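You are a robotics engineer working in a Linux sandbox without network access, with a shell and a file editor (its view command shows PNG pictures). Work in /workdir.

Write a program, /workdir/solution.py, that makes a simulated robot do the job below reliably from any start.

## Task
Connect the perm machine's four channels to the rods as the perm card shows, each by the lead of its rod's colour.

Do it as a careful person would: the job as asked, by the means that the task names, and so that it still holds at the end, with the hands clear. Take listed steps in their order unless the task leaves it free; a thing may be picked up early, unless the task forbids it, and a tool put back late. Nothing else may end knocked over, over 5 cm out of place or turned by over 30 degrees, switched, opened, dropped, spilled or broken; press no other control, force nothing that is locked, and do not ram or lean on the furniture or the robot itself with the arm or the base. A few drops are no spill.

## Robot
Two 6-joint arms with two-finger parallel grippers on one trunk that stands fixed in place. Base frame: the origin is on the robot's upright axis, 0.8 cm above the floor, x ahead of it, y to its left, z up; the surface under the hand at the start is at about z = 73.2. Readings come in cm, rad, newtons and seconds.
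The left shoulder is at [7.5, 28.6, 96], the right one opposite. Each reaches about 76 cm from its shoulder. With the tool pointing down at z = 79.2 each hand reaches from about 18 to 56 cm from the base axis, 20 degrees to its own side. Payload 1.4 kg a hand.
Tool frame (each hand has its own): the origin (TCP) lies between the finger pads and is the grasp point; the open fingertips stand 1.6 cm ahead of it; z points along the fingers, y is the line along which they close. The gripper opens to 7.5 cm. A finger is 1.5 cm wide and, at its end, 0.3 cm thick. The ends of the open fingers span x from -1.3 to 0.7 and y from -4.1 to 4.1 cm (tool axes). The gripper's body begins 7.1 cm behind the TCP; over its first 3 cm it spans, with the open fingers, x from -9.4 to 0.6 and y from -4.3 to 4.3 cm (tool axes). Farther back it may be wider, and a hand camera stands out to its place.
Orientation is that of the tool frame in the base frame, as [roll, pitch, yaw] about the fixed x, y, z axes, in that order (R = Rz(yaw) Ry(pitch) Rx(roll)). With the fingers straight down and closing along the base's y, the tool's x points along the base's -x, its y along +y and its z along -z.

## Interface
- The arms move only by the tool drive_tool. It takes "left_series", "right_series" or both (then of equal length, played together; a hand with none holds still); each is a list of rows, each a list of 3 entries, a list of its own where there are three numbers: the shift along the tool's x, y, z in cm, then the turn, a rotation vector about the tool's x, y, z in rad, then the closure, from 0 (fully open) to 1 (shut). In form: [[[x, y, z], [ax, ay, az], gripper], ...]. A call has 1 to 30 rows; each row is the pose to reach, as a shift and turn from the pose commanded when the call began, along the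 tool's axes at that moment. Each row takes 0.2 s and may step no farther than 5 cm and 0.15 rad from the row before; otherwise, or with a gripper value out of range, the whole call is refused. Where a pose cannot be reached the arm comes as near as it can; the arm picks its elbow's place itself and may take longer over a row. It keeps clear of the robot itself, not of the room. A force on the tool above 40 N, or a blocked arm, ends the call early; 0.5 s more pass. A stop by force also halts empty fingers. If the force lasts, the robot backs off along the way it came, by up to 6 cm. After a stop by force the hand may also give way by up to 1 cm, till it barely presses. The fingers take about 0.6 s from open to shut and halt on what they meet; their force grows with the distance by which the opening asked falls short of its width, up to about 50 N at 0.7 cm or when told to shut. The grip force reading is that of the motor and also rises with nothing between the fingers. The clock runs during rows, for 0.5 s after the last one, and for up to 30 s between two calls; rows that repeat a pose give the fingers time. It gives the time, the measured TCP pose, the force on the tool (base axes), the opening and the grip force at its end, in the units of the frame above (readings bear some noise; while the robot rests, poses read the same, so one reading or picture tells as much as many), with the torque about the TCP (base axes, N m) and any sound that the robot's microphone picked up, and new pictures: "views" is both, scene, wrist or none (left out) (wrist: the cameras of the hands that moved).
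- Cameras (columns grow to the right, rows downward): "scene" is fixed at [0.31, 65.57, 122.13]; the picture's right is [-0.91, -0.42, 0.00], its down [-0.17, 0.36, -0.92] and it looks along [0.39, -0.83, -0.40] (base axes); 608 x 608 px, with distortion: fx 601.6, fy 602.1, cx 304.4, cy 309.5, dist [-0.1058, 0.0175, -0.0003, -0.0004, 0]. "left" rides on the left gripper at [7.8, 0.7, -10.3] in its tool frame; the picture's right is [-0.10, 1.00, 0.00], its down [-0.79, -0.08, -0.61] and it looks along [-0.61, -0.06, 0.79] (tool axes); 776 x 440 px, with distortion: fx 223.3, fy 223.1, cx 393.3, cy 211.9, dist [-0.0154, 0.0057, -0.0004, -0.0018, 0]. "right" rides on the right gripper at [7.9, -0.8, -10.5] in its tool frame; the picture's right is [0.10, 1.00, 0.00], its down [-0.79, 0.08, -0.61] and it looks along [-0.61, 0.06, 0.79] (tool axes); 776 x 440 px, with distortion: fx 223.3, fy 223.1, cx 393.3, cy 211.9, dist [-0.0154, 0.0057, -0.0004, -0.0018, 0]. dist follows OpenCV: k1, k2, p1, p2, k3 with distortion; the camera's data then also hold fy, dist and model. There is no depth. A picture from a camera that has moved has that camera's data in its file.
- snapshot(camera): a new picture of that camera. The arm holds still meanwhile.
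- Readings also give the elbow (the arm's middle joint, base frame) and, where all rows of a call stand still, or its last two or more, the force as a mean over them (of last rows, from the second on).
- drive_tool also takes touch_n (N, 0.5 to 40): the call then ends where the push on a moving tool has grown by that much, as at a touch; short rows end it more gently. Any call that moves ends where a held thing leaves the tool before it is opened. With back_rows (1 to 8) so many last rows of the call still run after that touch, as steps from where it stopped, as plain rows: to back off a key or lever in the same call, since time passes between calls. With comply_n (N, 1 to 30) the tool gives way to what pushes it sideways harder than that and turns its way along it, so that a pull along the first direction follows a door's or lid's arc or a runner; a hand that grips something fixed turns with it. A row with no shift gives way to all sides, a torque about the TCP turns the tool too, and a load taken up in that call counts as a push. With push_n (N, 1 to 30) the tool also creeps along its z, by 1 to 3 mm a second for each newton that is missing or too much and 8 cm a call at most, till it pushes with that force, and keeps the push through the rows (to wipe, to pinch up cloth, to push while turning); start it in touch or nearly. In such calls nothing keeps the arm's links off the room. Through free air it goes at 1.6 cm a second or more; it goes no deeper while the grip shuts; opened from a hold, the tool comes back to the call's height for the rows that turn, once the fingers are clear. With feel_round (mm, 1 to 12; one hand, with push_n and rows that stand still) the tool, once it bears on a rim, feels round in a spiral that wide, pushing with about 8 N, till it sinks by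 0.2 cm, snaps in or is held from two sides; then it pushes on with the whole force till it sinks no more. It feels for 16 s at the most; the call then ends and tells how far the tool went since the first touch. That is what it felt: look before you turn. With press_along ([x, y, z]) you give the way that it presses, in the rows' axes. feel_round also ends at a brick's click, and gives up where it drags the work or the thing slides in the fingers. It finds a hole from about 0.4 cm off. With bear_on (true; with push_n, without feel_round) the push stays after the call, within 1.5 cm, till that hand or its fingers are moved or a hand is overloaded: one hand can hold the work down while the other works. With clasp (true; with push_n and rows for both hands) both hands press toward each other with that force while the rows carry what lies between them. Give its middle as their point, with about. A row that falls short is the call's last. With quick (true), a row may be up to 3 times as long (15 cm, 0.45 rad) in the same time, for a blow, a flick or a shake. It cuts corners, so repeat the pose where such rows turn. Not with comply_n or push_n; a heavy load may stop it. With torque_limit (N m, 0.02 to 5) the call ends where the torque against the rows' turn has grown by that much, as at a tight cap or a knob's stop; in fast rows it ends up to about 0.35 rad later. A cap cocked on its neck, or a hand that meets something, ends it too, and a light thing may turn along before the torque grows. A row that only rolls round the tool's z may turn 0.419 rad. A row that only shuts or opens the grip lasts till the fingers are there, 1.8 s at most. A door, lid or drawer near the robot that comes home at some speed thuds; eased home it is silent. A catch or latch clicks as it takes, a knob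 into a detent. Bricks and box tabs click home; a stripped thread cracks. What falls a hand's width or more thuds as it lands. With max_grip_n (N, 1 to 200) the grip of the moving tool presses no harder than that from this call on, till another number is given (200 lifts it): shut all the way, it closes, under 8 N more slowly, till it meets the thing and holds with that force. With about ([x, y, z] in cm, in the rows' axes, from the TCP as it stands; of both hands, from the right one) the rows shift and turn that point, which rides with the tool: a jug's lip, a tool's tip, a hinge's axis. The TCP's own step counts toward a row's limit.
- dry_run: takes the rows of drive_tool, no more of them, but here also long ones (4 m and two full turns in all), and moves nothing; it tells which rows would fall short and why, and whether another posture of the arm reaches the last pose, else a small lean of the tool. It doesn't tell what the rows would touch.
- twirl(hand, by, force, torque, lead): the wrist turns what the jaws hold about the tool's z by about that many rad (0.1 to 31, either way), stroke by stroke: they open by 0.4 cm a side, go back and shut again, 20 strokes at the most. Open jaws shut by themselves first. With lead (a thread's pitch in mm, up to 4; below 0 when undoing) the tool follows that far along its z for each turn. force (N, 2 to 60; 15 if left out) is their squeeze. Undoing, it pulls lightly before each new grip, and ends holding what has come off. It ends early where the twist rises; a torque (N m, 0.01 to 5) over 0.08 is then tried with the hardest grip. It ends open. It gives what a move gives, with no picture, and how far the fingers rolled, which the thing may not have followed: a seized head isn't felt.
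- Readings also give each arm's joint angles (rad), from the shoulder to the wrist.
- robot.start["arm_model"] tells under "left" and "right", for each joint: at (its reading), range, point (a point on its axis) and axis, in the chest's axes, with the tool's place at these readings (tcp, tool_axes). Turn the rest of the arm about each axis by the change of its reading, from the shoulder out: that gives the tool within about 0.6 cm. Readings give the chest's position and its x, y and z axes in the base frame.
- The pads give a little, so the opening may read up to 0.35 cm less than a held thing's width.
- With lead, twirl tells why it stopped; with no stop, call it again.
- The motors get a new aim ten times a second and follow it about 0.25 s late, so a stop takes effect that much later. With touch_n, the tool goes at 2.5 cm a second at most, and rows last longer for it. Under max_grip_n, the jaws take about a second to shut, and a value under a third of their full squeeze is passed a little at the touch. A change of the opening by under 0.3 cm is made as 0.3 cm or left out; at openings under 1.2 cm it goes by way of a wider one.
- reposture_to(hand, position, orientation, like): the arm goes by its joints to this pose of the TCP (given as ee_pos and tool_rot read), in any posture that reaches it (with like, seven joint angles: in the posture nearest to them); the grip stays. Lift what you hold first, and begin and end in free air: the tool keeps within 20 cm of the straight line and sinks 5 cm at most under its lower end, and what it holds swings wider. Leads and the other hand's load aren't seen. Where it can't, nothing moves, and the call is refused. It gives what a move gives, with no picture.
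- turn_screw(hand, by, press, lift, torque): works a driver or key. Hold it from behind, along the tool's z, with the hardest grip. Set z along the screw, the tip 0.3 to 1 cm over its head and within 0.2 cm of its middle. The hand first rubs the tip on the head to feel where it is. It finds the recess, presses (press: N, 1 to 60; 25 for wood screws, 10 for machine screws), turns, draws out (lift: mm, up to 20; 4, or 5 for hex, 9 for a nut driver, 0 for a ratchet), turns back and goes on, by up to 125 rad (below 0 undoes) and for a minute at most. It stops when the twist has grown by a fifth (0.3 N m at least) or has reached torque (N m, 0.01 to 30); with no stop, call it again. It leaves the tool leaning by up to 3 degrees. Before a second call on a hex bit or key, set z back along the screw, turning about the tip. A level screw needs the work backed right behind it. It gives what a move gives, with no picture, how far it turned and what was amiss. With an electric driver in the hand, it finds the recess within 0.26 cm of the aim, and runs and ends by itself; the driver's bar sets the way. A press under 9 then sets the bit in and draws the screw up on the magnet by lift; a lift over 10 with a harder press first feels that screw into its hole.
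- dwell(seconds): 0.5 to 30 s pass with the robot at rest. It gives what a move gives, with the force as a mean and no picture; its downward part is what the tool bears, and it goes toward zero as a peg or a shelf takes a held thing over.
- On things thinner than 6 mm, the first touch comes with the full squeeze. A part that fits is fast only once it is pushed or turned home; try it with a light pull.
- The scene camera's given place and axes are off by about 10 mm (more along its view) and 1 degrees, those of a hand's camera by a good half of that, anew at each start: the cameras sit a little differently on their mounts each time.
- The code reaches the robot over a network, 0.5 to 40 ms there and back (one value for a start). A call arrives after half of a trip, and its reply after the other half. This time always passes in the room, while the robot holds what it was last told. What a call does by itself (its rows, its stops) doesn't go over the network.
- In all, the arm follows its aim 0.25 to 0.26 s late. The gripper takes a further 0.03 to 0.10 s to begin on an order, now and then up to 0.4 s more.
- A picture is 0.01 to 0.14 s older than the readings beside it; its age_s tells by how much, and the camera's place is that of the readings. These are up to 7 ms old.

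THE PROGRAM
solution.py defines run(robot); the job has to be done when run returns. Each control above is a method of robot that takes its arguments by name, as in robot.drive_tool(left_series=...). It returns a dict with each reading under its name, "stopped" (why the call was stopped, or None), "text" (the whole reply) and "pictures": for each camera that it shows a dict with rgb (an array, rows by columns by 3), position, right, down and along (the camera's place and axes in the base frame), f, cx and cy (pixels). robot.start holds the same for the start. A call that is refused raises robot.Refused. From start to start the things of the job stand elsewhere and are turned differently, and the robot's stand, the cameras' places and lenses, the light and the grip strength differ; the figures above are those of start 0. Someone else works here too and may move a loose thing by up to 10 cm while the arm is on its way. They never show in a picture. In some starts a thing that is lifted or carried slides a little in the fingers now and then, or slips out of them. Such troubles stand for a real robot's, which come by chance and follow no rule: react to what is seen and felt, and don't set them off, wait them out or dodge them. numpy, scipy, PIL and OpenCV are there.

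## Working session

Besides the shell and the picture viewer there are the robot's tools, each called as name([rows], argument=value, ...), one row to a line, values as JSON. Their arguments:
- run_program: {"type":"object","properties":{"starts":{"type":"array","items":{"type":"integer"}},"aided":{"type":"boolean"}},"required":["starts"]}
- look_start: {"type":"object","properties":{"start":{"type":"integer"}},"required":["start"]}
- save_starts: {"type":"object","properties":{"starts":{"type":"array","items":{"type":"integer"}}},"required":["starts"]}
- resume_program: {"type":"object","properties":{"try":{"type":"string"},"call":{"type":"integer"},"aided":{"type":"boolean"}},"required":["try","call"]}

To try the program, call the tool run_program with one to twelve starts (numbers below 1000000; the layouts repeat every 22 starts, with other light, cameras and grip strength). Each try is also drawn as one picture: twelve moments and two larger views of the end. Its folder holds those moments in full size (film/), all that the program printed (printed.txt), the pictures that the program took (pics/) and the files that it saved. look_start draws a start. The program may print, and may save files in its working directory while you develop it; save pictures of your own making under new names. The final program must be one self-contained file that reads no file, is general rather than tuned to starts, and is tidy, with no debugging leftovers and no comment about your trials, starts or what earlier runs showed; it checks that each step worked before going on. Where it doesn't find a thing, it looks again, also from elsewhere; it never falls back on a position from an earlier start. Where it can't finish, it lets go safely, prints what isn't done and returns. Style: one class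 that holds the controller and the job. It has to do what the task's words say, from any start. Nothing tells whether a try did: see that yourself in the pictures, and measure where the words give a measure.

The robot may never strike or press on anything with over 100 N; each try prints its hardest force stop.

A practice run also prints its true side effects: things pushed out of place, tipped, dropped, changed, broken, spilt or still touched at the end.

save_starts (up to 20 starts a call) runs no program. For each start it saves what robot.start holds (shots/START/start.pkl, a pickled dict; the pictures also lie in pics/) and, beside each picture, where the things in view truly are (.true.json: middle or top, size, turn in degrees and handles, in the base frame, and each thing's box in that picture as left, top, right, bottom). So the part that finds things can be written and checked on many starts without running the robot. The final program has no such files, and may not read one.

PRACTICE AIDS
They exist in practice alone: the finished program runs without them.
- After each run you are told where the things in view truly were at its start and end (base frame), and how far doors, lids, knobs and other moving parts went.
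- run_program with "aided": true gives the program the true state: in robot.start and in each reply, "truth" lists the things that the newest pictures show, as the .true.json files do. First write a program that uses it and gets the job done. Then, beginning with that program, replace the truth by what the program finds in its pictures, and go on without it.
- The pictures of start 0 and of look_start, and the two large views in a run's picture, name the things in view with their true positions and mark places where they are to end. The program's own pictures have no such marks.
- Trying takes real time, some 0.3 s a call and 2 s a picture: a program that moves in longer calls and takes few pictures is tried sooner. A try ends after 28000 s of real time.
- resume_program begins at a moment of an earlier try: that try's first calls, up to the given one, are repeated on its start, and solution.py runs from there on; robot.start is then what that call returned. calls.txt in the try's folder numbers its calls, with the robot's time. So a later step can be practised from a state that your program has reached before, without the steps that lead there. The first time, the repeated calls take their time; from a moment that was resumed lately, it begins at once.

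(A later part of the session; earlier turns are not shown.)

```bash
cd /workdir; cat src/40_leads* src/50_survey*
```

```text
    def read_card(self, shot):
        """The colours of the dots in the card's four lines, from the top, if they all show."""
        if "holder" not in self.known:
            return None
        y, z = np.meshgrid(np.arange(32, -32, -.2), np.arange(30, -4, -.2))
        pixels = self.project(shot, self.camera(shot, "holder"), np.stack([22 + .45 * z, y, z], -1))
        clear = sample(self.clear_view(shot, units=True), pixels)
        marks = []
        for colour in COLOURS:
            inked = np.uint8(sample(shot.masks[colour], pixels) * clear > .4)
            _, _, sizes, middles = cv2.connectedComponentsWithStats(cv2.erode(inked, np.ones((5, 5), np.uint8)))
            marks.append(middles[1:][np.argsort(-sizes[1:, 4])[:4]])
        for choice in itertools.product(*marks):
            order = np.argsort([middle[1] for middle in choice])
            steps = np.diff(np.array(choice)[order], axis=0)
            across, down = steps.mean(0)
            if 12 < down < 32 and abs(across) < .6 * down and norm(steps - steps.mean(0)).max() < .25 * down:
                return [COLOURS[i] for i in order]
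        return None

    # ------------------------------------------------------------------ leads

    def spot_plugs(self, shot, colours=COLOURS):
        """The plugs that a shot shows lying on the table."""
        camera = self.camera(shot)
        points = TABLE_GRID + (self.state[TABLE] + PLUG_HALF[2]) * UP
        pixels = self.project(shot, camera, points)
        depth = (points - camera[0]) @ camera[1][:, 2]
        steep = (camera[0] - points)[..., 2] > .25 * norm(camera[0] - points)
        scale = sample(self.clear_view(shot, units=True), pixels) * steep * np.maximum(depth, 0) / shot.focal[0]
        bridge = cv2.getStructuringElement(cv2.MORPH_ELLIPSE, (9, 9))
        plugs = []
        for self.colour in colours:
            mask = cv2.morphologyEx(np.uint8(shot.masks[self.colour]), cv2.MORPH_CLOSE, bridge)
            thickness = np.maximum(sample(cv2.distanceTransform(mask, cv2.DIST_L2, 5), pixels) - .4, 0) * scale
            labels, count = ndimage.label(thickness > .42)
            for label in range(1, min(count, 15) + 1):
                blob = labels == label
                if .5 < thickness[blob].max() < 1.9:
                    middle = np.average(points[blob], 0, thickness[blob] - .4)
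                    plugs.append(self.measure_plug(shot, middle))
        return [plug for plug in plugs if plug]

    def fit_plug(self, shot, middle, yaws, radius):
        """Fit a lying plug near a point, starting from the best of these headings."""
        guesses, near = [], np.arange(-radius, radius + .01, .2)
        for yaw in yaws:
            self.assume_pose("plug", (middle, axes_of(yaw)), LYING_SPREAD)
            shift, score = self.best_shift(shot, "plug", lattice(near, near, [0]), 2)
            guesses.append((score, yaw, middle + axes_of(yaw) @ shift))
        _, yaw, middle = max(guesses, key=lambda guess: guess[0])
        self.assume_pose("plug", (middle, axes_of(yaw)), LYING_SPREAD)
        return self.fit(shot, "plug", radii=(3, 3, 2, 2))

    def measure_plug(self, shot, middle):
        """The pose of the plug whose body shows about here, or None if it isn't one."""
        if self.fit_plug(shot, middle, np.arange(12) * np.pi / 12, .8).match < .4:
            return None
        middle, yaw = self.pose("plug")[0], heading(self.pose("plug"))
        ends = [self.cord_end(shot, (middle, axes_of(yaw + half))) for half in (0, np.pi)]
        result = self.fit_plug(shot, middle, yaw + np.pi * np.argmax(ends) + np.array([-.2, 0, .2]), .4)
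        if result.match < .72 or result.surprise > 25 or max(ends) < .6:
            return None
        pose, camera = self.pose("plug", result.state), self.camera(shot, "plug", result.state)
        axis = self.project(shot, camera, lattice(np.linspace(-3, 3, 9), [0], [0]))
        body = self.project(shot, camera, lattice(np.linspace(-1, 1, 6), (-.4, 0, .4), (-.4, 0, .4)))
        filled = sample(shot.masks[self.colour], body).mean()
        if sample(self.clear_view(shot), axis).min() < .5 or filled < .35:
            return None
        quality = result.match * filled * min(1, .3 + abs(ends[0] - ends[1])) / norm(camera[0])
        return SimpleNamespace(colour=self.colour, pose=level(pose), quality=quality)

    def cord_end(self, shot, pose):
        """How much the back of a plug in this pose looks like a dark boot with a cord."""
        camera = compose(invert(pose), self.camera(shot))
        boot = self.project(shot, camera, lattice((-1.9, -2.1, -2.3), (-.15, 0, .15), [.1]))
        body = self.project(shot, camera, lattice((-.8, 0, .8), [0], [0]))
        dark = 1 - sample(shot.rgb, boot).max(1).mean() / (sample(shot.rgb, body).max(1).mean() + 1)
        cord = self.project(shot, camera, lattice((-2.8, -3.2, -3.6), np.linspace(-.4, .4, 7), [-.1]))
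        return np.clip(dark, -.2, .6) * 2 + sample(shot.masks[self.colour], cord).reshape(3, -1).max(1).mean()

    # ------------------------------------------------------------------ looking round

    def observe(self, hand):
        """Take a picture and bring the units' poses up to date with it."""
        shot = self.look(hand)
        shot.units = [unit for unit in UNITS if self.track_unit(shot, unit)]
        return shot

    def view(self, hand, frame, x, y, z, yaw, tilt):
        """Observe from a place given in a frame, with angles in degrees; None if the hand can't get there."""
        pose = compose(frame, (np.array([x, y, z]), axes_of(*np.radians([yaw, -tilt]))))
        return self.observe(hand) if self.travel(hand, pose) else None

    def survey(self):
        """Find the units, read the card, and learn each arm's errors from several views."""
        table = self.state[TABLE] * UP, np.eye(3)
        for hand, own in zip(SIDE, UNITS):
            side, calibrated = SIDE[hand], False
            for x, y, z, tilt in ((31, 14, 17, 28), (31, 2, 17, 35), (31, 28, 17, 35), (30, 8, 22, 40)):
                shot = self.view(hand, table, x, side * y, z, 0, tilt)
                if shot:
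                    calibrated = calibrated or self.calibrate_mount(shot)
                    seen = [unit for unit in UNITS if unit in shot.units or self.search_unit(shot, unit)]
                    if calibrated and own in seen:
                        break
            else:
                raise Trouble(f"the {hand} camera didn't find the {own}")
            self.arms[hand].closure = .9
            for x, y, z, yaw, tilt in ((-11, 0, 15, 0, 40), (-12, 9, 12, -25, 30), (-6, 0, 8, 0, 45),
                                       (-13, -9, 14, 30, 38), (-12, -12, 10, 60, 40), (-15, -4, 14, 0, 12)):
                shot = self.view(hand, self.pose(own), x, side * y, z, side * yaw, tilt)
                if shot:
                    for unit in set(UNITS) - self.known:
                        self.search_unit(shot, unit)
                    self.card = self.card or self.read_card(shot)
        for y, yaw in ((-10, -15), (8, 25), (-14, 0), (14, 15)):
            shot = not self.card and self.view("right", self.pose("holder"), -8, y, 16, yaw, 50)
            if shot:
                self.card = self.read_card(shot)
        if not self.card:
            raise Trouble("the card couldn't be read")

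    def bench(self):
        """The point on the table between the two units' fronts."""
        return (self.pose("machine")[0] + self.pose("holder")[0]) / 2

    def scan(self, thorough):
        """Look over the table until the loose plugs are found; if need be and `thorough`, with both hands."""
        first = min(self.at_work, default="left")
        other = "left" if first == "right" else "right"
        frame = self.bench() * [.5, 1, 1] + [9, 0, 0], np.eye(3)
        views = [(first, 0, 8, 15, 0, 8), (first, 0, -6, 13, -25, 22), (first, 0, 26, 14, 15, 10),
                 (first, 4, 36, 16, -30, 20), (other, 0, 20, 14, 0, 8), (other, 4, 34, 16, -30, 20),
                 (other, -5, 0, 14, 30, 15)]
        wanted = [colour for colour in COLOURS if self.open_sockets(colour)]
        self.loose, covered = [], np.zeros(TABLE_GRID.shape[:2], bool)
        for hand, x, y, z, yaw, tilt in views if thorough else views[:2]:
            self.arms[hand].closure = .9
            shot = self.view(hand, frame, x, y * SIDE[hand], z, yaw * SIDE[hand], tilt)
            if shot is None:
                continue
            for plug in self.spot_plugs(shot, wanted):
                twins = [old for old in self.loose if old.colour == plug.colour and norm(old.pose[0] - plug.pose[0]) < 3]
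                if all(plug.quality > old.quality for old in twins):
                    self.loose = [old for old in self.loose if not any(old is twin for twin in twins)] + [plug]
            pixels = self.project(shot, self.camera(shot), TABLE_GRID + (self.state[TABLE] + .3) * UP)
            covered |= sample(sum(shot.masks.values()) * self.clear_view(shot, units=True), pixels) > .4
            if all(len(self.ends(colour)) == len(self.open_sockets(colour)) for colour in wanted):
                break
        self.cords = cv2.distanceTransform(np.uint8(~covered), cv2.DIST_L2, 5) * CELL
        self.note("scan", " ".join(f"{p.colour[0]}({p.pose[0][0]:.1f},{p.pose[0][1]:.1f},{np.degrees(heading(p.pose)):.0f})" for p in self.loose), shot and shot.units)  #D

    def room(self, points):
        """How far points on the table lie from the nearest lead."""
        return sample(self.cords, (points[..., :2] - TABLE_GRID[0, 0, :2]) / CELL)
```

```bash
cd /workdir; cat src/60_plan* src/70_handle* src/80_job*
```

```text
    # ------------------------------------------------------------------ planning

    def sockets(self, colour):
        return [("machine", self.card.index(colour)), ("holder", self.rods.index(colour))]

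    def open_sockets(self, colour):
        return [socket for socket in self.sockets(colour) if socket not in self.seated]

    def socket_pose(self, socket, depth):
        """The pose of a plug whose pin is this deep in a socket."""
        return compose(self.pose(socket[0]), self.seat(socket[1], PIN - depth))

    def push_torques(self, hand, motors, socket):
        """The joint torques for each newton of push along a socket."""
        return self.jacobian(hand, motors, (2, 0, -3.6))[:3].T @ self.pose(socket[0])[1][:, 0] / 100

    def serving_cost(self, hand, socket):
        """How awkward it is for a hand to push a plug into a socket; infinite if it can't."""
        motors = self.reach(hand, compose(self.socket_pose(socket, HOME_DEPTH + 2), grip(WORK_TILT)), margin=.12)
        if motors is None or motors[2] < .5:
            return np.inf
        pushing = motors + 22 * self.push_torques(hand, motors, socket) / STIFFNESS
        low, high = self.arms[hand].limits
        return motors[0] ** 2 if ((pushing > low + .1) & (pushing < high - .1)).all() else np.inf

    def grasp_cost(self, hand, pose, hold, plug, care=1):
        """How risky it is to take a plug in this pose with this hold; infinite if the hand can't."""
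        target = compose(level(pose), hold)
        margin = .04 + .05 * care
        motors = self.reach(hand, target, margin=margin)
        if motors is None or motors[2] < .4 * care or self.reach(hand, shifted(target, 6 * UP), motors, margin) is None:
            return np.inf
        points = place(target, self.hand_points(GRASP_OPENING))
        gap = self.clearance(points)
        others = [box_distance(place(invert(other.pose), points), -PLUG_HALF - [BOOT, 0, 0], PLUG_HALF + [PIN, 0, 0]).min()
                  for other in self.loose if other is not plug]
        return np.inf if gap < .05 + .3 * care else .5 / gap + 2 * np.clip(.5 - min(others, default=1), 0, 1)

    def tried(self, plug, key):
        """The cost of doing again what has been done with a plug in about this place."""
        return sum(1.2 * (old == key) + .15 * (old[0] == key[0])
                   for old, where in self.attempts if norm(where - plug.pose[0]) < 5)

    def staging(self, step):
        """The pose of the handiest clear spot from which a step's plug can go to its socket, or None."""
        plug, middle = step.plug, self.bench()
        spots = lattice(np.arange(max(30, middle[0] - 20), middle[0] + 4, 2.), middle[1] + np.arange(-38, 39, 2.),
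                        np.radians(np.arange(-100, 101, 20)))
        ahead = np.c_[np.cos(spots[:, 2]), np.sin(spots[:, 2])]
        aside = ahead[:, ::-1] * [-1, 1]
        room = np.min([self.room((spots[:, :2] + x * ahead + y * aside)[None])[0]
                       for x, y in ((-2, 0), (0, -1), (0, 1), (2, 0))], 0)
        moves = spots[:, :2] - plug.pose[0][:2]
        turning = abs((spots[:, 2] - heading(plug.pose) + np.pi) % (2 * np.pi) - np.pi)
        slack = np.maximum(-moves @ plug.pose[1][:2, 0], 0)
        costs = .7 * turning + .04 * norm(moves) + .05 * slack + np.maximum(1.5 - room, 0)
        for other in set(self.sockets(plug.colour)) & set(self.seated):
            anchor = place(self.socket_pose(other, HOME_DEPTH), [-5, 0, 0])[:2]
            costs[norm(spots[:, :2] - 5 * ahead - anchor) > CORD - 9] = np.inf
        servers = [hand for hand in SIDE if self.serving_cost(hand, step.socket) < np.inf]
        for i in np.argsort(costs)[:900]:
            origin = np.array([*spots[i, :2], self.state[TABLE] + PLUG_HALF[2]])
            poses = [(origin, axes_of(spots[i, 2] + spring)) for spring in (.4, -.4, 0)]
            if costs[i] < np.inf and any(
                    abs(spots[i, 2] - self.bearing(hand, origin)) < 1.75
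                    and all(self.grasp_cost(hand, pose, grip(WORK_TILT), plug) < .4 for pose in poses)
                    for hand in servers) and self.grasp_cost(step.hand, poses[2], grip(*step.way[:2]), plug) < .6:
                return poses[2]
        return None

    def bearing(self, hand, point):
        outward = point - self.arms[hand].points[0]
        return np.arctan2(outward[1], outward[0])

    def ends(self, colour):
        """A lead's loose plugs, each with its socket: the left plug goes to the machine."""
        sockets = self.open_sockets(colour)
        plugs = sorted((plug for plug in self.loose if plug.colour == colour), key=lambda plug: -plug.quality)
        plugs = sorted(plugs[:len(sockets)], key=lambda plug: -plug.pose[0][1])
        if len(plugs) == 1 and len(sockets) == 2 and plugs[0].pose[0][1] < self.bench()[1]:
            sockets = sockets[1:]
        return list(zip(plugs, sockets))

    def covering_cost(self, plug, socket):
        """How much a cord that arches out of this socket would lie over the other loose plugs."""
        mouth = place(self.pose(socket[0]), SOCKETS[socket[1]])
        inward = -1 if socket[0] == "machine" else 1
        span = 20
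        if len(self.open_sockets(plug.colour)) == 1:
            span = 3 + np.ptp([place(self.pose(unit), SOCKETS[index])[1] for unit, index in self.sockets(plug.colour)])
        cost = 0
        for other in self.loose:
            before, inside = (other.pose[0] - mouth)[:2] * [-1, inward]
            if other is not plug and inside < span:
                cost += np.clip(1 + inside / 5, 0, 1) * np.interp(before, (12, 24), (4, 2))
        return cost

    def options(self, plug, socket):
        """The ways to go on with a plug: into its socket, or first to a spot where that can be done."""
        steps, covering = [], self.covering_cost(plug, socket)
        for hand in SIDE:
            ways = [((WORK_TILT, False, 0), self.serving_cost(hand, socket))]
            ways += [((tilt, backward, lean), 2 + tilt / 200 + abs(lean) / 20 + .3 * self.bearing(hand, plug.pose[0]) ** 2)
                     for tilt, backward, lean in itertools.product((0, 20, 40), (False, True), (0, 20, -20))]
            for way, cost in ways:
                key = plug.colour, hand, way
                cost += covering + self.grasp_cost(hand, plug.pose, grip(*way), plug) + self.tried(plug, key)
                steps.append(SimpleNamespace(cost=cost + .3 * (hand not in self.at_work), hand=hand, plug=plug,
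                                             socket=socket, way=way, key=key, spot=None))
        return [step for step in steps if step.cost < np.inf]

    def choose(self):
        """The best next step, or None."""
        steps = [step for colour in self.card for end in self.ends(colour) for step in self.options(*end)]
        for step in sorted(steps, key=lambda step: step.cost)[:25]:
            if step.way[0] == WORK_TILT:
                return step
            step.spot = self.staging(step)
            if step.spot:
                return step
        return None

    # ------------------------------------------------------------------ handling a plug

    def settle(self, hand, pose, back, tolerance):
        """Slide to a pose; where friction leaves the hand off it, draw back and aim off by as much."""
        aim = pose
        for again in (True, True, False):
            if not self.slide(hand, aim, 3.5):
                raise Trouble("the hand was stopped on its way")
            miss = self.hand_pose(hand)[0] - pose[0]
            self.note("settle", miss @ level(pose)[1])  #D
            if not again or (abs(miss @ level(pose)[1]) < tolerance).all():
                return
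            aim = shifted(aim, -.6 * np.clip(miss, -.5, .5))
            self.slide(hand, shifted(aim, back), hold=1, learn=False)

    def finger_place(self, shot, hold):
        """A shift of the hold that keeps the fingertips off the cords beside the plug."""
        lowest = min(place(hold, FINGER[[0, 2]]), key=lambda point: point[2])
        camera = compose(invert(level(self.pose("plug"))), self.camera(shot))
        cords = sum(shot.masks.values())
        body = np.int32(self.project(shot, self.camera(shot, "plug"), PLUG_BODY * 1.15).round())
        cv2.fillConvexPoly(cords, cv2.convexHull(body), 0)
        sweep = lattice(lowest[0] + np.linspace(-.4, .4, 5), (-1.5, -1.25, -1, 1, 1.25, 1.5), [-.45])
        blocked, along = min((sample(cords, self.project(shot, camera, sweep + [x, 0, 0])).mean() + .03 * abs(x), x)
                             for x in (0, -.4, .3))
        self.note("finger place", blocked, along)  #D
        return np.array([along, 0, 0]) if blocked < .04 else np.array([0, 0, .33])

    def hover(self, hand, plug, hold):
        """Bring the open hand over a plug and find the plug again from there."""
        self.colour = plug.colour
        self.arms[hand].closure = 1 - GRASP_OPENING / FULL_OPENING
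        for _ in range(3):
            if not self.travel(hand, shifted(compose(plug.pose, hold), 6 * UP)):
                raise Trouble("the hand didn't get over the plug")
            shot = self.observe(hand)
            if not self.accept(self.fit_plug(shot, plug.pose[0], heading(plug.pose) + np.arange(-3, 4) * .2, 2), .6):
                raise Trouble("the plug isn't where it was")
            before, plug.pose = plug.pose, level(self.pose("plug"))
            self.note("hover", plug.pose[0] - before[0], np.degrees(heading(plug.pose) - heading(before)))  #D
            if self.grasp_cost(hand, plug.pose, hold, plug, 0) == np.inf:
                break
            if before[1][:, 0] @ plug.pose[1][:, 0] > .97:
                return shot
        raise Trouble("the plug can't be taken as it lies")

    def pick(self, hand, plug, hold):
        """Take a lying plug, looking at it again on the way down."""
        hold = shifted(hold, self.finger_place(self.hover(hand, plug, hold), hold))
        if not self.slide(hand, shifted(compose(plug.pose, hold), 2 * UP)):
            raise Trouble("the hand can't get down to the plug")
        self.loosen("plug", [.05, .05, .02, .02, .01, .01])
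        result = self.fit(self.observe(hand), "plug", radii=WIDE_SEARCH)
        self.note("plug", result.count, result.match, result.surprise, getattr(result, "state", self.state)[SLOTS["plug"]])  #D
        if not self.accept(result, .5):
            raise Trouble("the plug doesn't show between the fingers")
        self.settle(hand, compose(level(self.pose("plug")), hold), 1.6 * UP, (.3, .3, .16))
        self.take_hold(hand)
        self.slide(hand, shifted(self.hand_pose(hand), 4 * UP), hold=3, learn=False)
        self.check_hold(self.observe(hand), .15)

    def take_hold(self, hand):
        """Shut the fingers on the plug between them."""
        self.set_opening(hand, 0, 5)
        self.note("width", self.opening(hand), self.reading[hand + "_finger_force"])  #D
        if abs(self.opening(hand) - HELD_OPENING) > .2:
            raise Trouble("the fingers didn't shut on the plug alone")
        origin, axes = compose(invert(self.hand_pose(hand)), self.pose("plug"))
        yaw = np.pi * (axes[1, 1] < 0)
        pitch = np.arctan2(-axes[2, 0], np.cos(yaw) * axes[0, 0])
        self.assume("held", [origin[0], 0, origin[2], yaw, pitch, 0], np.zeros(6))
        self.holding = hand

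    def check_hold(self, shot, doubt=.01):
        """Measure how the plug lies in the fingers, as it may have slid."""
        if self.opening(shot.hand) < HELD_OPENING - .4:
            self.holding = None
            raise Trouble("the plug slipped out of the fingers")
        slot, axes = SLOTS["held"], self.pose("held")[1]
        values = self.state[slot] * [1, 1, 1, 0, 1, 0] + [0, 0, 0, np.pi * (axes[1, 1] < 0), 0, 0]
        for along, across, pitch, radii, match in ((doubt, doubt + .1, .04, (4, 3, 2, 2), .7),
                                                   (.2, .5, .15, WIDE_SEARCH, .6)):
            self.assume("held", values, [0, 0, 0, .015, pitch, .015])
            self.covariance[slot, slot][:3, :3] = axes @ np.diag(np.square([along, .05, across])) @ axes.T
            result = self.fit(shot, "held", radii=radii)
            self.note("held" if pitch < .1 else "HELD again", result.count, result.match, result.surprise, getattr(result, "state", self.state)[slot], self.opening(shot.hand))  #D
            if self.accept(result, match, 16):
                return

    def put_down(self, hand, spot):
        """Lay the held plug on the table and lift the hand off it."""
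        target = compose(spot, invert(self.pose("held")))
        lowest = place(target, self.hand_points(HELD_OPENING))[:, 2].min() - self.state[TABLE]
        target = shifted(target, max(.05, .15 - lowest) * UP)
        if not (self.travel(hand, shifted(target, 2 * UP), 0) and self.slide(hand, target, 3.5)):
            raise Trouble("the plug didn't get to its spot")
        self.let_go(hand)

    def let_go(self, hand, back=0.):
        self.set_opening(hand, GRASP_OPENING)
        self.holding = None
        pose = self.hand_pose(hand)
        self.slide(hand, shifted(pose, level(pose)[1] @ [-back, 0, 4]), hold=0)

    # ------------------------------------------------------------------ plugging in

    def pin_place(self, hand, socket):
        """Where the held plug's tip is from the mouth of a socket: depth, left and up."""
        tip = place(self.hand_pose(hand), place(self.pose("held"), PIN_TIP))
        return place(invert(self.pose(socket[0])), tip) - SOCKETS[socket[1]]

    def aim(self, socket, depth, aside=(0, 0)):
        plug = compose(self.socket_pose(socket, depth), (np.array([0, *aside]), np.eye(3)))
        return compose(plug, invert(self.pose("held")))

    def refind_unit(self, shot, unit):
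        """Make sure of a unit that may have been moved."""
        if unit in shot.units:
            return True
        self.loosen(unit, [2, 2, .05, .1, .01, .01])
        return self.track_unit(shot, unit) or self.search_unit(shot, unit)

    def line_up(self, hand, socket, aside):
        """Bring the held plug's tip to just before a socket."""
        if norm(self.pin_place(hand, socket)) > 4 and not self.travel(hand, shifted(self.aim(socket, -3.5), 2.5 * UP)):
            raise Trouble("the plug didn't get to its socket")
        lead = np.zeros(2)
        for number in range(12):
            shot = self.observe(hand)
            if not self.refind_unit(shot, socket[0]):
                raise Trouble(f"the {socket[0]} doesn't show")
            tip = self.pin_place(hand, socket)
            shot.backdrop = socket[0] if tip[0] > -2.6 and norm(tip[1:]) < .8 else None
            self.check_hold(shot)
            tip = self.pin_place(hand, socket)
            self.note("line up", tip)  #D
            miss = tip[1:] - aside
            if tip[0] > -1 and norm(miss) < .1 + .025 * number:
                return
            if tip[0] > -1:
                lead -= .4 * np.clip(miss, -.3, .3)
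            if self.clearance(place(self.aim(socket, HOME_DEPTH), self.hand_points(HELD_OPENING))) < -.1:
                raise Trouble("the plug lies badly in the fingers")
            depth = -.55 if -2.6 < tip[0] < -1 and norm(miss) < .8 else -1.9
            move = self.travel if norm(tip) > 7 else self.slide
            if not move(hand, self.aim(socket, depth, aside + lead)):
                raise Trouble("the plug didn't get to its socket")
        raise Trouble("the plug doesn't line up with its socket")

    def press(self, hand, socket, force, rock, rest, circle=0., rows=12):
        """Push the plug along its socket while rocking it about the pin, or circling with the tip."""
        arm, motors = self.arms[hand], self.motors(hand)
        depth = self.pin_place(hand, socket)[0]
        seat = self.socket_pose(socket, depth + .1 * np.sign(force))
        seat = np.array([*seat[0][:2], rest[0][2]]), axes_of(heading(seat) - heading(rest)) @ rest[1]
        pivot = PIN_TIP - [max(depth, 0) / 2, 0, 0]
        loads = np.linspace(arm.load, force * self.push_torques(hand, motors, socket), 6)[np.minimum(np.arange(rows) + 1, 5)]
        path = []
        for row, arm.load in enumerate(loads, 1):
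            round_way = np.array([0, np.cos(row * np.pi / 3), np.sin(row * np.pi / 3)]) * min(1, (rows - row) / 3)
            lean = turn(np.radians(rock) * round_way)
            plug = compose(seat, (pivot - lean @ pivot + circle * round_way, lean))
            motors = self.reach(hand, compose(plug, invert(self.pose("held"))), motors, 0)
            if motors is None:
                raise Trouble("the arm can't push any farther")
            path.append(motors)
        self.follow(hand, path, 1, False, loads / STIFFNESS)

    def gauge(self, hand, socket, before):
        """The pin's depth; the unit may have gone along with the hand since that was at `before`."""
        shot = self.look(hand)
        shot.backdrop = unit = socket[0]
        self.check_hold(shot)
        stood = self.pose(unit)
        moved = self.hand_pose(hand)[0] - before[0]
        mouth = place(stood, SOCKETS[socket[1]]) + moved * [1, 1, 0]
        guesses = [(mouth - axes @ SOCKETS[socket[1]], axes)
                   for axes in (axes_of(heading(stood) + yaw) for yaw in (0, .08, -.08))]
        results = []
        for pose in [stood] + guesses:
            self.assume_pose(unit, pose, [.6, .4, .3, .05, .03, .03])
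            results.append(self.fit(shot, unit, radii=WIDE_SEARCH))
            if results[-1].match > .85:
                break
        if not self.accept(max(results, key=lambda result: result.match), .55):
            self.assume_pose(unit, guesses[0], [.6, .4, .3, .05, .03, .03])
            self.track_unit(shot, unit)
        self.note("gauge", self.pin_place(hand, socket), "unit", self.state[SLOTS[unit]][:3], np.degrees(self.state[SLOTS[unit]][3:]), "F", self.reading[hand + "_force"], np.array([r.match for r in results]))  #D
        return self.pin_place(hand, socket)[0]

    def push_home(self, hand, socket, aside):
        """Work the lined-up plug in until it snaps; if it won't, draw it out again."""
        unit, arm = socket[0], self.arms[hand]
        rest, standing = self.socket_pose(socket, HOME_DEPTH), self.state[SLOTS[unit]].copy()
        self.slide(hand, self.aim(socket, .35, aside), 1.5, 1, False)
        earlier = len(self.sounds)

        def work(force, rock, circle=0.):
            before = self.hand_pose(hand)
            self.note("press", force)  #D
            self.press(hand, socket, force, rock, rest, circle)
            return self.gauge(hand, socket, before)

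        try:
            first = work(3, 1)
            for circle in (.15, .3):
                self.press(hand, socket, 4, 1.5, rest, circle)
                depth = work(8, 2)
                entered = depth > min(first + .18, .55)
                if entered:
                    break
            for force, rock in PUSHES if entered else ():
                depth = work(force, rock)
                if "snap" in self.sounds[earlier:]:
                    self.press(hand, socket, min(force, 14), 1, rest, rows=6)
                    self.press(hand, socket, 0, 0, rest, rows=6)
                    return True
                if depth < .25:
                    break
            self.press(hand, socket, 0, 0, rest, rows=6)
            for force in (3, 5, 7, 9, 11):
                if entered and depth > .3:
                    depth = work(-force, 2)
            return False
        finally:
            if arm.load.any():
                arm.load = np.zeros(6)
                self.drive(hand, np.linspace(arm.command, self.motors(hand), 5)[1:])
            standing[[0, 1, 3]] = self.state[SLOTS[unit]][[0, 1, 3]]
            self.assume(unit, standing, [.6, .6, .08, .04, .012, .01])

    def plug_in(self, hand, socket):
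        for aside in ((0, 0), (0, .2), (0, -.2)):
            self.line_up(hand, socket, aside)
            self.mark("lined up")  #D
            if self.push_home(hand, socket, aside):
                self.let_go(hand, 1.5)
                self.seated[socket] = self.colour
                return
            self.slide(hand, self.aim(socket, -2), 3)
        raise Trouble("the plug didn't go home")

    # ------------------------------------------------------------------ the job

    def recover(self, step):
        """After a step has failed, lay down what the hand holds and lift the hand clear."""
        hand = step.hand
        if self.holding == hand and self.opening(hand) > HELD_OPENING - .4:
            step.plug.pose = compose(self.hand_pose(hand), self.pose("held"))
            spot = self.staging(step)
            try:
                if spot:
                    return self.put_down(hand, spot)
            except Trouble:
                pass
        self.let_go(hand)

    def work(self):
        self.survey()
        self.wire()

    def wire(self):
        for _ in range(24):
            self.mark("step")  #D
            if len(self.seated) == 8:
                break
            self.scan(not self.attempts)
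            step = self.choose()
            if step is None:
                self.scan(True)
                step = self.choose()
            if step is None:
                self.note("NO STEP")  #D
                break
            self.note("STEP", step.key, step.socket, step.cost, step.plug.pose[0], step.spot and (step.spot[0], round(np.degrees(heading(step.spot)))))  #D
            self.attempts.append((step.key, step.plug.pose[0]))
            try:
                self.pick(step.hand, step.plug, grip(*step.way))
                if step.spot:
                    self.put_down(step.hand, step.spot)
                else:
                    self.plug_in(step.hand, step.socket)
            except Trouble as trouble:
                self.note("TROUBLE", trouble)  #D
                self.recover(step)
        for hand in sorted(self.at_work):
            self.park(hand)
        print("seated", len(self.seated), "steps", len(self.attempts), self.sounds.replace("snap", "s"))  #D


def run(robot):
    PermJob(robot).work()
```

```bash
cd /workdir; cat dev/mk.py dev/wrap.py dev/ed.py dev/off.py dev/steps.py dev/pushes.py dev/t14.py; ls runs; ls runs/012* | head -30; df -h . | tail -1; nproc
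```

```text
"""mk.py final | mk.py EXP [rundir call]"""
import sys,glob,pickle,zlib,base64
src=''.join(open(f).read() for f in sorted(glob.glob('/workdir/src/[0-9]*.py')))
if sys.argv[1]=='final':
    out=''.join(l for l in src.splitlines(True) if not l.rstrip().endswith('#D'))
else:
    saved=None
    if len(sys.argv)>2:
        log=pickle.load(open(f'/workdir/runs/{sys.argv[2]}/log.pkl','rb'))
        saved=base64.b64encode(zlib.compress(pickle.dumps([e for e in log if e[0]=='mark' and e[1]==int(sys.argv[3])][-1][2])))
    exp='def experiment(job):\n    job.work()\n' if sys.argv[1]=='dev' else open(f'/workdir/dev/{sys.argv[1]}.py').read()
    out=src+open('/workdir/dev/wrap.py').read()+f'\n\nSAVED={saved!r}\n'+exp
compile(out,'s','exec'); open('/workdir/solution.py','w').write(out); print(len(out.splitlines()),'lines')


import pickle, copy, time, traceback
np.set_printoptions(precision=2, suppress=True, linewidth=200)


class Tap:
    def __init__(s, robot):
        s.r = robot; s.start = robot.start; s.Refused = robot.Refused; s.n = 0

    def __getattr__(s, name):
        def call(**kw):
            s.n += 1
            return getattr(s.r, name)(**kw)
        return call


class Dev(PermJob):
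    def __init__(s, robot, saved=None):
        s.log = []; s.text = []; s.npic = 0
        if saved:
            s.__dict__.update(saved); s.robot = Tap(robot); s.robot.n = saved['calls']
        else:
            super().__init__(Tap(robot))
        s.mark('start')

    def frozen(s):
        d = {k: v for k, v in s.__dict__.items() if k not in ('robot', 'log', 'text', 'npic')}
        d['reading'] = {k: v for k, v in s.reading.items() if k != 'pictures'}
        d['calls'] = s.robot.n
        return copy.deepcopy(d)

    def note(s, *a):
        s.text.append(f"[c{s.robot.n} p{s.npic - 1} {s.reading['time_s']:.0f}s] " + ' '.join(f'{x:.2f}' if isinstance(x, (float, np.floating)) else str(x) for x in a))

    def mark(s, tag):
        s.note('MARK', tag); s.log.append(('mark', s.robot.n, s.frozen()))

    def look(s, hand):
        shot = super().look(hand); s.npic += 1
        d = s.frozen(); d.pop('cords', None)
        s.log.append(('shot', s.robot.n, {k: v for k, v in shot.__dict__.items() if k not in ('rgb', 'smooth', 'masks')}, d))
        return shot

    def take(s, reply):
        super().take(reply)
        if reply.get('stopped') or 'out of reach' in reply['text']:
            s.note('STOP', reply.get('stopped'), [k for k in reply if 'reach' in k])
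        extra = {k: v for k, v in reply.items() if 'sound' in k or 'hear' in k}
        if extra: s.note('SOUND', extra)
        s.log.append(('move', s.robot.n, {k: v for k, v in reply.items() if k not in ('pictures',)},
                      {h: (a.command.copy(), a.sag.copy(), a.friction.copy()) for h, a in s.arms.items()}))

    def save(s):
        pickle.dump(s.log, open('log.pkl', 'wb')); open('notes.txt', 'w').write('\n'.join(s.text) + '\n')


def run(robot):
    job = Dev(robot, SAVED and pickle.loads(__import__('zlib').decompress(__import__('base64').b64decode(SAVED))))
    try:
        experiment(job)
    except Exception:
        job.note(traceback.format_exc()); print(traceback.format_exc()[-600:])
    finally:
        job.save()
import glob
def rep(old,new,count=1):
    hits=[f for f in sorted(glob.glob('/workdir/src/[0-9]*.py')) if old in open(f).read()]
    assert len(hits)==1 or (count==0 and hits),('files',hits,old[:60])
    for f in hits:
        s=open(f).read()
        assert count==0 or s.count(old)==count,(s.count(old),old[:60])
        open(f,'w').write(s.replace(old,new))
def method(name,text):
    import re
    hits=[f for f in sorted(glob.glob('/workdir/src/[0-9]*.py')) if f'    def {name}(' in open(f).read()]
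    assert len(hits)==1,(name,hits)
    s=open(hits[0]).read()
    m=re.search(r'(    @staticmethod\n)?    def '+name+r'\(.*?\n(?=    def |    @|    # ---|\Z)',s,re.S)
    open(hits[0],'w').write(s[:m.start()]+(text.strip('\n')+'\n\n' if text.strip() else '')+s[m.end():])
from u import *
import types,time
def module():
    m=types.ModuleType('sol'); exec(compile(''.join(open(f).read() for f in sorted(glob.glob('/workdir/src/[0-9]*.py'))),'sol','exec'),m.__dict__); return m
S=module()
class Fake:
    def __init__(s,start): s.start=start
    def snapshot(s,camera): return s.now
def overlay(job,shot,frame,state=None,k=4,pad=15):
    state=job.state if state is None else state
    P,n,t,_=job.outlines(shot,frame,state); uv=job.project(shot,job.camera(shot,frame,state),P)
    if not len(uv): uv=np.array([[388,200.]])
    x0,y0=np.maximum(uv.min(0)-pad,0).astype(int); x1,y1=(uv.max(0)+pad).astype(int)
    im=crop(np.clip(shot.rgb,0,255).astype(np.uint8),x0,y0,x1,y1,k)
    for u in uv: cv2.circle(im,tuple(((u-[x0,y0]+.5)*k).astype(int)),1,(255,0,255),-1)
    return im[::-1,::-1]
class Run:
    def __init__(s,r,st='*'):
        s.dir=sorted(glob.glob(f'/workdir/runs/{r:03d}_start{st}'))[0]; s.log=pickle.load(open(s.dir+'/log.pkl','rb'))
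        s.shots=[e for e in s.log if e[0]=='shot']; s.moves=[e for e in s.log if e[0]=='move']
        fs=[f for f in glob.glob(s.dir+'/pics/*.png') if 'scene' not in f]
        s.files=sorted(fs,key=lambda f:int(f.split('/')[-1].split('_')[0]))[-len(s.shots):]
    def rgb(s,i): return cv2.imread(s.files[i])[:,:,::-1]
    def at(s,i):
        _,n,meta,d=s.shots[i]; job=S.PermJob.__new__(S.PermJob); job.__dict__.update(pickle.loads(pickle.dumps(d)))
        job.robot=Fake(None); job.robot.now={'pictures':{meta['hand']:dict(rgb=s.rgb(i),f=meta['focal'][0],fy=meta['focal'][1],cx=meta['centre'][0],cy=meta['centre'][1],dist=meta['dist'])}}
        job.note=print; job.mark=print
        for a in job.arms.values():
            if not hasattr(a,'grey'): a.grey=np.array([1.15,.98,.88])*400; a.lash=np.zeros(6)
        return job,job.look(meta['hand'])
    def show(s,idx,cols=6,box=None,k=2,name='a'):
        if box is None: sheet([lab(cv2.resize(s.rgb(i)[::-1,::-1],None,fx=k/4,fy=k/4,interpolation=cv2.INTER_AREA),i) for i in idx],cols,name)
        else: sheet([lab(crop(np.ascontiguousarray(s.rgb(i)[::-1,::-1]),*box,k),i) for i in idx],cols,name)
NEAR=(310,180,470,320)
import sys,glob,re
for d in sorted(glob.glob(f'/workdir/runs/{int(sys.argv[1]):03d}_start{sys.argv[2] if len(sys.argv)>2 else "*"}')):
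    o=d.split('/')[-1]+':'
    for l in open(d+'/notes.txt'):
        h=re.match(r'\[(c\d+) (p-?\d+)',l); h=h and h.group(1)+h.group(2)
        if '] STEP' in l:
            m=re.search(r"\('(\w)\w+', '(\w)\w+', \((.*?)\)\) \('(\w)\w+', (\d)",l)
            if m: o+=f" {m[1]}{m[2].upper()}{m[4]}{m[5]}"+('' if m[3].startswith('45') else '~'+m[3].replace(', False, ','f').replace(', True, ','b'))
            else: o+=' '+l.strip()[:90]
        elif 'TROUBLE' in l: o+=f" [{h} {l.split('TROUBLE ')[1].strip()}]"
        elif 'SOUND' in l: s=l.split("'")[3]; o+='✓' if s=='snap' else f'<{s} {h}>'
        elif 'STOP' in l: o+=f"<{'blk' if 'blocked' in l else 'force' if 'limit' in l else 'reach' if 'None' in l else l.split('STOP')[1][:90]} {h}>"
        elif 'HELD again' in l: o+=f'(h {h})'
        elif 'NO STEP' in l or 'Error' in l or 'Trouble' in l or 'NOTE' in l: o+=' !!'+l.strip()[:120]
    print(o)
import sys,glob,re
for d in sorted(glob.glob(f'/workdir/runs/{int(sys.argv[1]):03d}_start{sys.argv[2] if len(sys.argv)>2 else "*"}')):
    print(d.split('/')[-1]); o=''; n=0
    for l in open(d+'/notes.txt'):
        if 'STEP' in l and 'NO STEP' not in l: st=re.search(r"\('(machine|holder)', (\d)",l); st=l.split("'")[1][0]+l.split("'")[3][0].upper()+st.group(1)[0]+st.group(2); n=0
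        if '] line up' in l: lu=re.search(r'up (\[.*?\])',l).group(1); n+=1
        if 'MARK lined' in l:
            if o: print(o)
            o=f"  {l.split()[0][1:]} {st} n{n} {lu}"; n=0
        if '] gauge' in l: o+=' '+re.search(r'gauge \[\s*(\S+)',l).group(1)
        if '] press' in l: o+=f' F{l.split()[-1]}'
        if 'SOUND' in l and o: o+=' '+l.split("'")[3].upper()
        if 'STOP' in l and o: o+=' stop'
    print(o)
from off import *
def truth(s):
    T=[]
    for f in glob.glob(f'/workdir/shots/{s}/pics/*.true.json'):
        for t in json.load(open(f))['things']:
            if not any(t['name']==o['name'] and t['centre']==o['centre'] for o in T): T.append(t)
    return T
def fake(s):
    job=S.PermJob(Fake(pickle.load(open(f'/workdir/shots/{s}/start.pkl','rb')))); T=truth(s); job.note=print
    job.card=['blue','green','yellow','red']; job.rods=['green','red','blue','yellow']
    for t in T:
        u={'perm machine':'machine','perm rod holder':'holder'}.get(t['name'])
        if u:
            a=np.radians(t['yaw']+90); job.state[-1]=t['foot_top_z'][0]; job.assume(u,[t['centre'][0]-6*np.cos(a),t['centre'][1]-6*np.sin(a),0,a,0,0],np.zeros(6)); job.known.add(u)
    for t in T:
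        if 'plug' in t['name']:
            c=t['name'].split()[0]; lead=[x for x in T if x['name']==c+' lead']; a=np.radians(t['yaw']+90)
            if lead and np.sin(a)*(t['centre'][1]-lead[0]['centre'][1])<0: a+=np.pi
            job.loose.append(S.SimpleNamespace(colour=c,pose=(np.array(t['centre']),S.axes_of(a)),quality=1,sure=2))
    job.cords=np.full(S.TABLE_GRID.shape[:2],5,np.float32)
    return job
if __name__=='__main__':
  for s in range(22):
    job=fake(s); o=[]
    if len(job.known)<2: print(s,'unit missing'); continue
    for p in job.loose:
        st=[x for e in job.ends(p.colour) if e[0] is p for x in job.options(*e)]
        b=min(st,key=lambda x:x.cost) if st else None
        o.append(f"{p.colour[0]}{p.pose[0][0]:.0f},{p.pose[0][1]:.0f}:"+('NONE' if b is None else b.hand[0].upper()+('d' if b.way[0]==45 else 'r')+f'{b.cost:.1f}'))
    t=time.time(); c=job.choose()
    print(s,job.pose('machine')[0][:2].round(),job.pose('holder')[0][:2].round(),*o,c.key,round(time.time()-t,1),''.join(str(sum((job.serving_cost(h,(u,i))<99)*k for h,k in (('left',1),('right',2)))) for u in S.UNITS for i in range(4)))
003_start0
005_start0
006_start0
006_start13
006_start3
007_start0
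008_start0
009_start0
010_start0
011_start0
011_start2
012_start0
012_start13
012_start19
012_start21
012_start3
012_start4
012_start5
012_start8
runs/012_start0:
calls.txt
film
film.png
log.pkl
notes.txt
pics
printed.txt
solution.py

runs/012_start13:
calls.txt
film
film.png
log.pkl
notes.txt
pics
printed.txt
solution.py

runs/012_start19:
calls.txt
film
film.png
log.pkl
notes.txt
pics
printed.txt
solution.py

/dev/vda        252G  3.0G   79G   4% /
2
```

```bash
cd /workdir/dev; python steps.py 12; python t14.py
```

```text
012_start0: bRh2(h c36p15)✓ rRh1✓ yRm2✓ rRm3✓ bRm0✓ gRh0✓ yRh3✓ gRm1✓
012_start13: rRh1✓ bRh2✓ rRm3✓ yRm2 [c161p62 the plug lies badly in the fingers] gRh0 [c174p66 the plug doesn't show between the fingers] gRm1✓ bRm0✓ gRh0~0f0(h c269p103) gRh0~20f0 gRh0~0f0 gRh0(h c320p118)✓ yRh3~0f20 yRh3✓ yRm2~40b0 [c445p166 the plug isn't where it was] yLm2~40b0 [c461p172 the plug isn't where it was] yRm2 [c470p175 the plug isn't where it was] yRm2~20f-20 [c485p181 the plug can't be taken as it lies] yRm2~0f-20 [c500p187 the plug can't be taken as it lies] yRm2~40b-20 [c516p193 the plug can't be taken as it lies] yRm2~0b-20 [c530p199 the plug isn't where it was] yRm2~20b-20 [c545p205 the plug isn't where it was] yRm2~40b0 [c560p211 the plug isn't where it was] yLm2~40b-20 [c576p217 the plug isn't where it was] yRm2 [c585p220 the plug isn't where it was]
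012_start19: gLm1✓ yRm2✓ gRh0✓ bRh2~0f0 bRh2✓ yRh3✓ rRm3✓ rRh1✓ bRm0~40f-20(h c287p106) bLm0✓
012_start21: yLm2✓ rLh1✓ rLm3✓ gRh0~20b0 bLm0(h c168p59) [c170p60 the plug lies badly in the fingers] bLm0✓ gRh0~40b0 gRh0~20b20 gRh0~0b0(h c249p85) gRh0~20b0 gLh0(h c291p95)✓ bRh2~0f0 bRh2✓ yRh3✓ !![c434 p149 866s] NO STEP
012_start3: gLm1~0f0(h c42p16) gRm1✓ gRh0✓ bRh2~0b0(h c136p50) bRh2✓ yRm2✓ rLh1✓ rRm3✓ yRh3~0f0 yRh3✓ bLm0~0f0 bLm0✓
012_start4: rRm3✓ rLh1✓ gLh0✓ bLh2(h c156p60)✓ yLh3✓ yRm2✓ bLm0✓ gLm1~0f0(h c310p118) gLm1✓
012_start5: rRm3✓ yRm2✓ bLm0✓ rRh1✓ gRh0~0f0 gLh0✓ bLh2✓ yRh3✓ gLm1~0f0 gLm1✓
012_start8: gLm1✓ yLm2✓ bLm0✓ rLm3✓ rLh1✓ bLh2✓ gRh0~0f0 gLh0✓ yLh3 [c342p122 the arm can't push any farther]< stopped in row 7 (left hand): the held thing left the tool; the commanded pose is now the c355p126> !![c365 p130 696s] NO STEP
0 [47.  2.] [ 48. -23.] r28,5:Rd0.4 r35,-41:Rd0.1 b31,20:Rd8.1 b37,-27:Rr2.1 y39,1:Rd0.8 y52,-43:Rr8.4 g38,14:Rd7.7 g43,-32:Rd4.6 ('red', 'right', (45, False, 0)) 1.0 33333222
1 [47.  7.] [ 50. -18.] r25,22:Rd0.6 r32,-24:Rr2.1 b30,18:Rd5.0 b37,-28:Rd3.9 y37,6:Rd0.8 y53,-37:Rr10.9 g34,24:Rd4.9 g45,-21:Rd4.4 ('red', 'right', (45, False, 0)) 1.0 33333222
2 [56.  1.] [ 53. -23.] r40,7:Rd7.5 r35,-39:Rd5.6 b53,23:Ld3.7 b40,-21:Rr6.1 y46,21:Rd3.7 y46,-24:Rr8.5 g47,14:Rd1.2 g47,-32:Rd0.5 ('green', 'right', (45, False, 0)) 1.0 33332222
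3 [50.  8.] [ 50. -15.] r34,18:Rd4.3 r33,-28:Ld4.8 b30,33:Lr4.0 b36,-13:Rr3.5 y35,24:Rd4.4 y39,-22:Rr9.6 g42,25:Lr2.1 g46,-21:Rr2.9 ('green', 'left', (0, False, 0)) 1.4 13333322
4 unit missing
5 [50. 15.] [ 48. -10.] r32,18:Rd0.7 r40,-28:Rd1.2 b40,34:Ld7.9 b36,-13:Ld4.3 y41,18:Rd1.2 y45,-28:Rd8.9 g44,33:Lr8.9 g46,-13:Rr3.5 ('red', 'right', (45, False, 0)) 1.0 11333332
6 [48. 10.] [ 51. -15.] r32,6:Rd4.7 r44,-37:Rd5.7 b32,31:Lr6.9 b40,-15:Rr3.2 y36,20:Rd4.0 y44,-25:Rr10.4 g46,25:Lr5.8 g47,-21:Rr5.6 ('blue', 'right', (0, True, 0)) 1.4 33333322
7 [48.  2.] [ 49. -23.] r31,7:Rd4.5 r31,-39:Rd3.8 b39,21:Rd3.9 b36,-25:Rr10.1 y50,20:Lr2.3 y40,-25:Rr9.9 g43,25:Lr3.6 g45,-21:Rr3.4 ('yellow', 'left', (40, True, 0)) 1.7 33332222
8 unit missing
9 [52.  4.] [ 50. -19.] r37,12:Rd4.4 r36,-34:Rd1.2 b33,21:Rd3.5 b34,-25:Rr7.6 y38,26:Rd1.1 y40,-20:Rr9.5 g42,22:Rd0.8 g46,-24:Rr2.8 ('green', 'right', (45, False, 0)) 0.9 33333222
10 [52. -1.] [ 52. -23.] r35,4:Rd8.3 r40,-42:Rd1.1 b44,20:Rd3.9 b48,-26:Rd5.9 y44,12:Rd0.6 y38,-33:Rr10.1 g47,22:Lr4.1 g46,-24:Rr6.8 ('yellow', 'right', (45, False, 0)) 1.0 33332222
11 [52. 11.] [ 54. -12.] r34,31:Rd7.3 r33,-16:Ld3.3 b43,27:Ld4.7 b38,-20:Rr8.2 y44,14:Rd0.9 y54,-32:Rd11.2 g44,34:Ld3.7 g51,-12:Rr7.5 ('yellow', 'right', (45, False, 0)) 1.0 13333322
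12 [47. -1.] [ 46. -27.] r31,13:Rd3.7 r27,-34:Rr4.6 b34,21:Rd0.8 b30,-25:Rr2.9 y38,14:Rd0.6 y37,-33:Rd9.1 g41,11:Rd0.8 g40,-35:Rd0.5 ('green', 'right', (45, False, 0)) 1.0 33332222
13 [56. -6.] [ 53. -30.] r40,10:Rd0.2 r34,-36:Rd0.0 b47,11:Rd4.8 b40,-35:Rr2.9 y49,-6:Rd1.3 y57,-52:Rr11.3 g52,6:Lr6.7 g46,-40:Rd4.5 ('red', 'right', (45, False, 0)) 1.0 33322222
14 [52.  4.] [ 55. -19.] r31,10:Rd0.4 r35,-37:Rd0.1 b39,22:Rd8.1 b40,-25:Rr4.1 y40,8:Rd0.6 y52,-37:Rd7.9 g44,22:Lr5.8 g44,-24:Rd4.0 ('red', 'right', (45, False, 0)) 0.9 33332222
15 [49. -3.] [ 48. -26.] r33,11:Rd8.2 r31,-35:Rd4.2 b41,16:Rd0.8 b36,-29:Rd4.1 y42,9:Rd4.8 y38,-36:Rd10.2 g34,25:Rd0.9 g43,-21:Rr2.3 ('blue', 'right', (45, False, 0)) 0.9 33332222
16 [49. -5.] [ 46. -30.] r31,-3:Rd2.8 r31,-49:Rd2.9 b33,19:Rd7.6 b27,-27:Rr5.0 y40,-0:Rd3.3 y45,-47:Rr9.1 g44,13:Lr7.7 g39,-33:Rr5.8 ('red', 'right', (45, False, 0)) 0.9 33332222
17 [54.  4.] [ 54. -22.] r36,6:Rd4.2 r41,-41:Rd4.0 b40,28:Lr5.9 b41,-19:Rr2.1 y45,15:Rd1.2 y43,-32:Rd7.4 g49,16:Rd4.0 g49,-30:Rr3.1 ('yellow', 'right', (45, False, 0)) 0.9 33332222
18 [48. 14.] [ 47. -10.] r32,19:Rd4.3 r29,-28:Ld0.9 b37,34:Ld9.2 b34,-13:Ld0.9 y39,17:Ld0.3 y46,-25:Rr5.8 g42,24:Lr8.0 g42,-22:Ld5.2 ('yellow', 'left', (45, False, 0)) 1.0 11333332
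19 unit missing
20 [46.  2.] [ 48. -23.] r28,1:Rd4.5 r34,-45:Rd1.7 b40,22:Rd12.4 b34,-24:Rr2.1 y36,8:Rd2.8 y37,-38:Rd3.7 g41,6:Lr6.9 g48,-40:Rr4.9 ('red', 'right', (45, False, 0)) 1.0 33332222
21 unit missing
```

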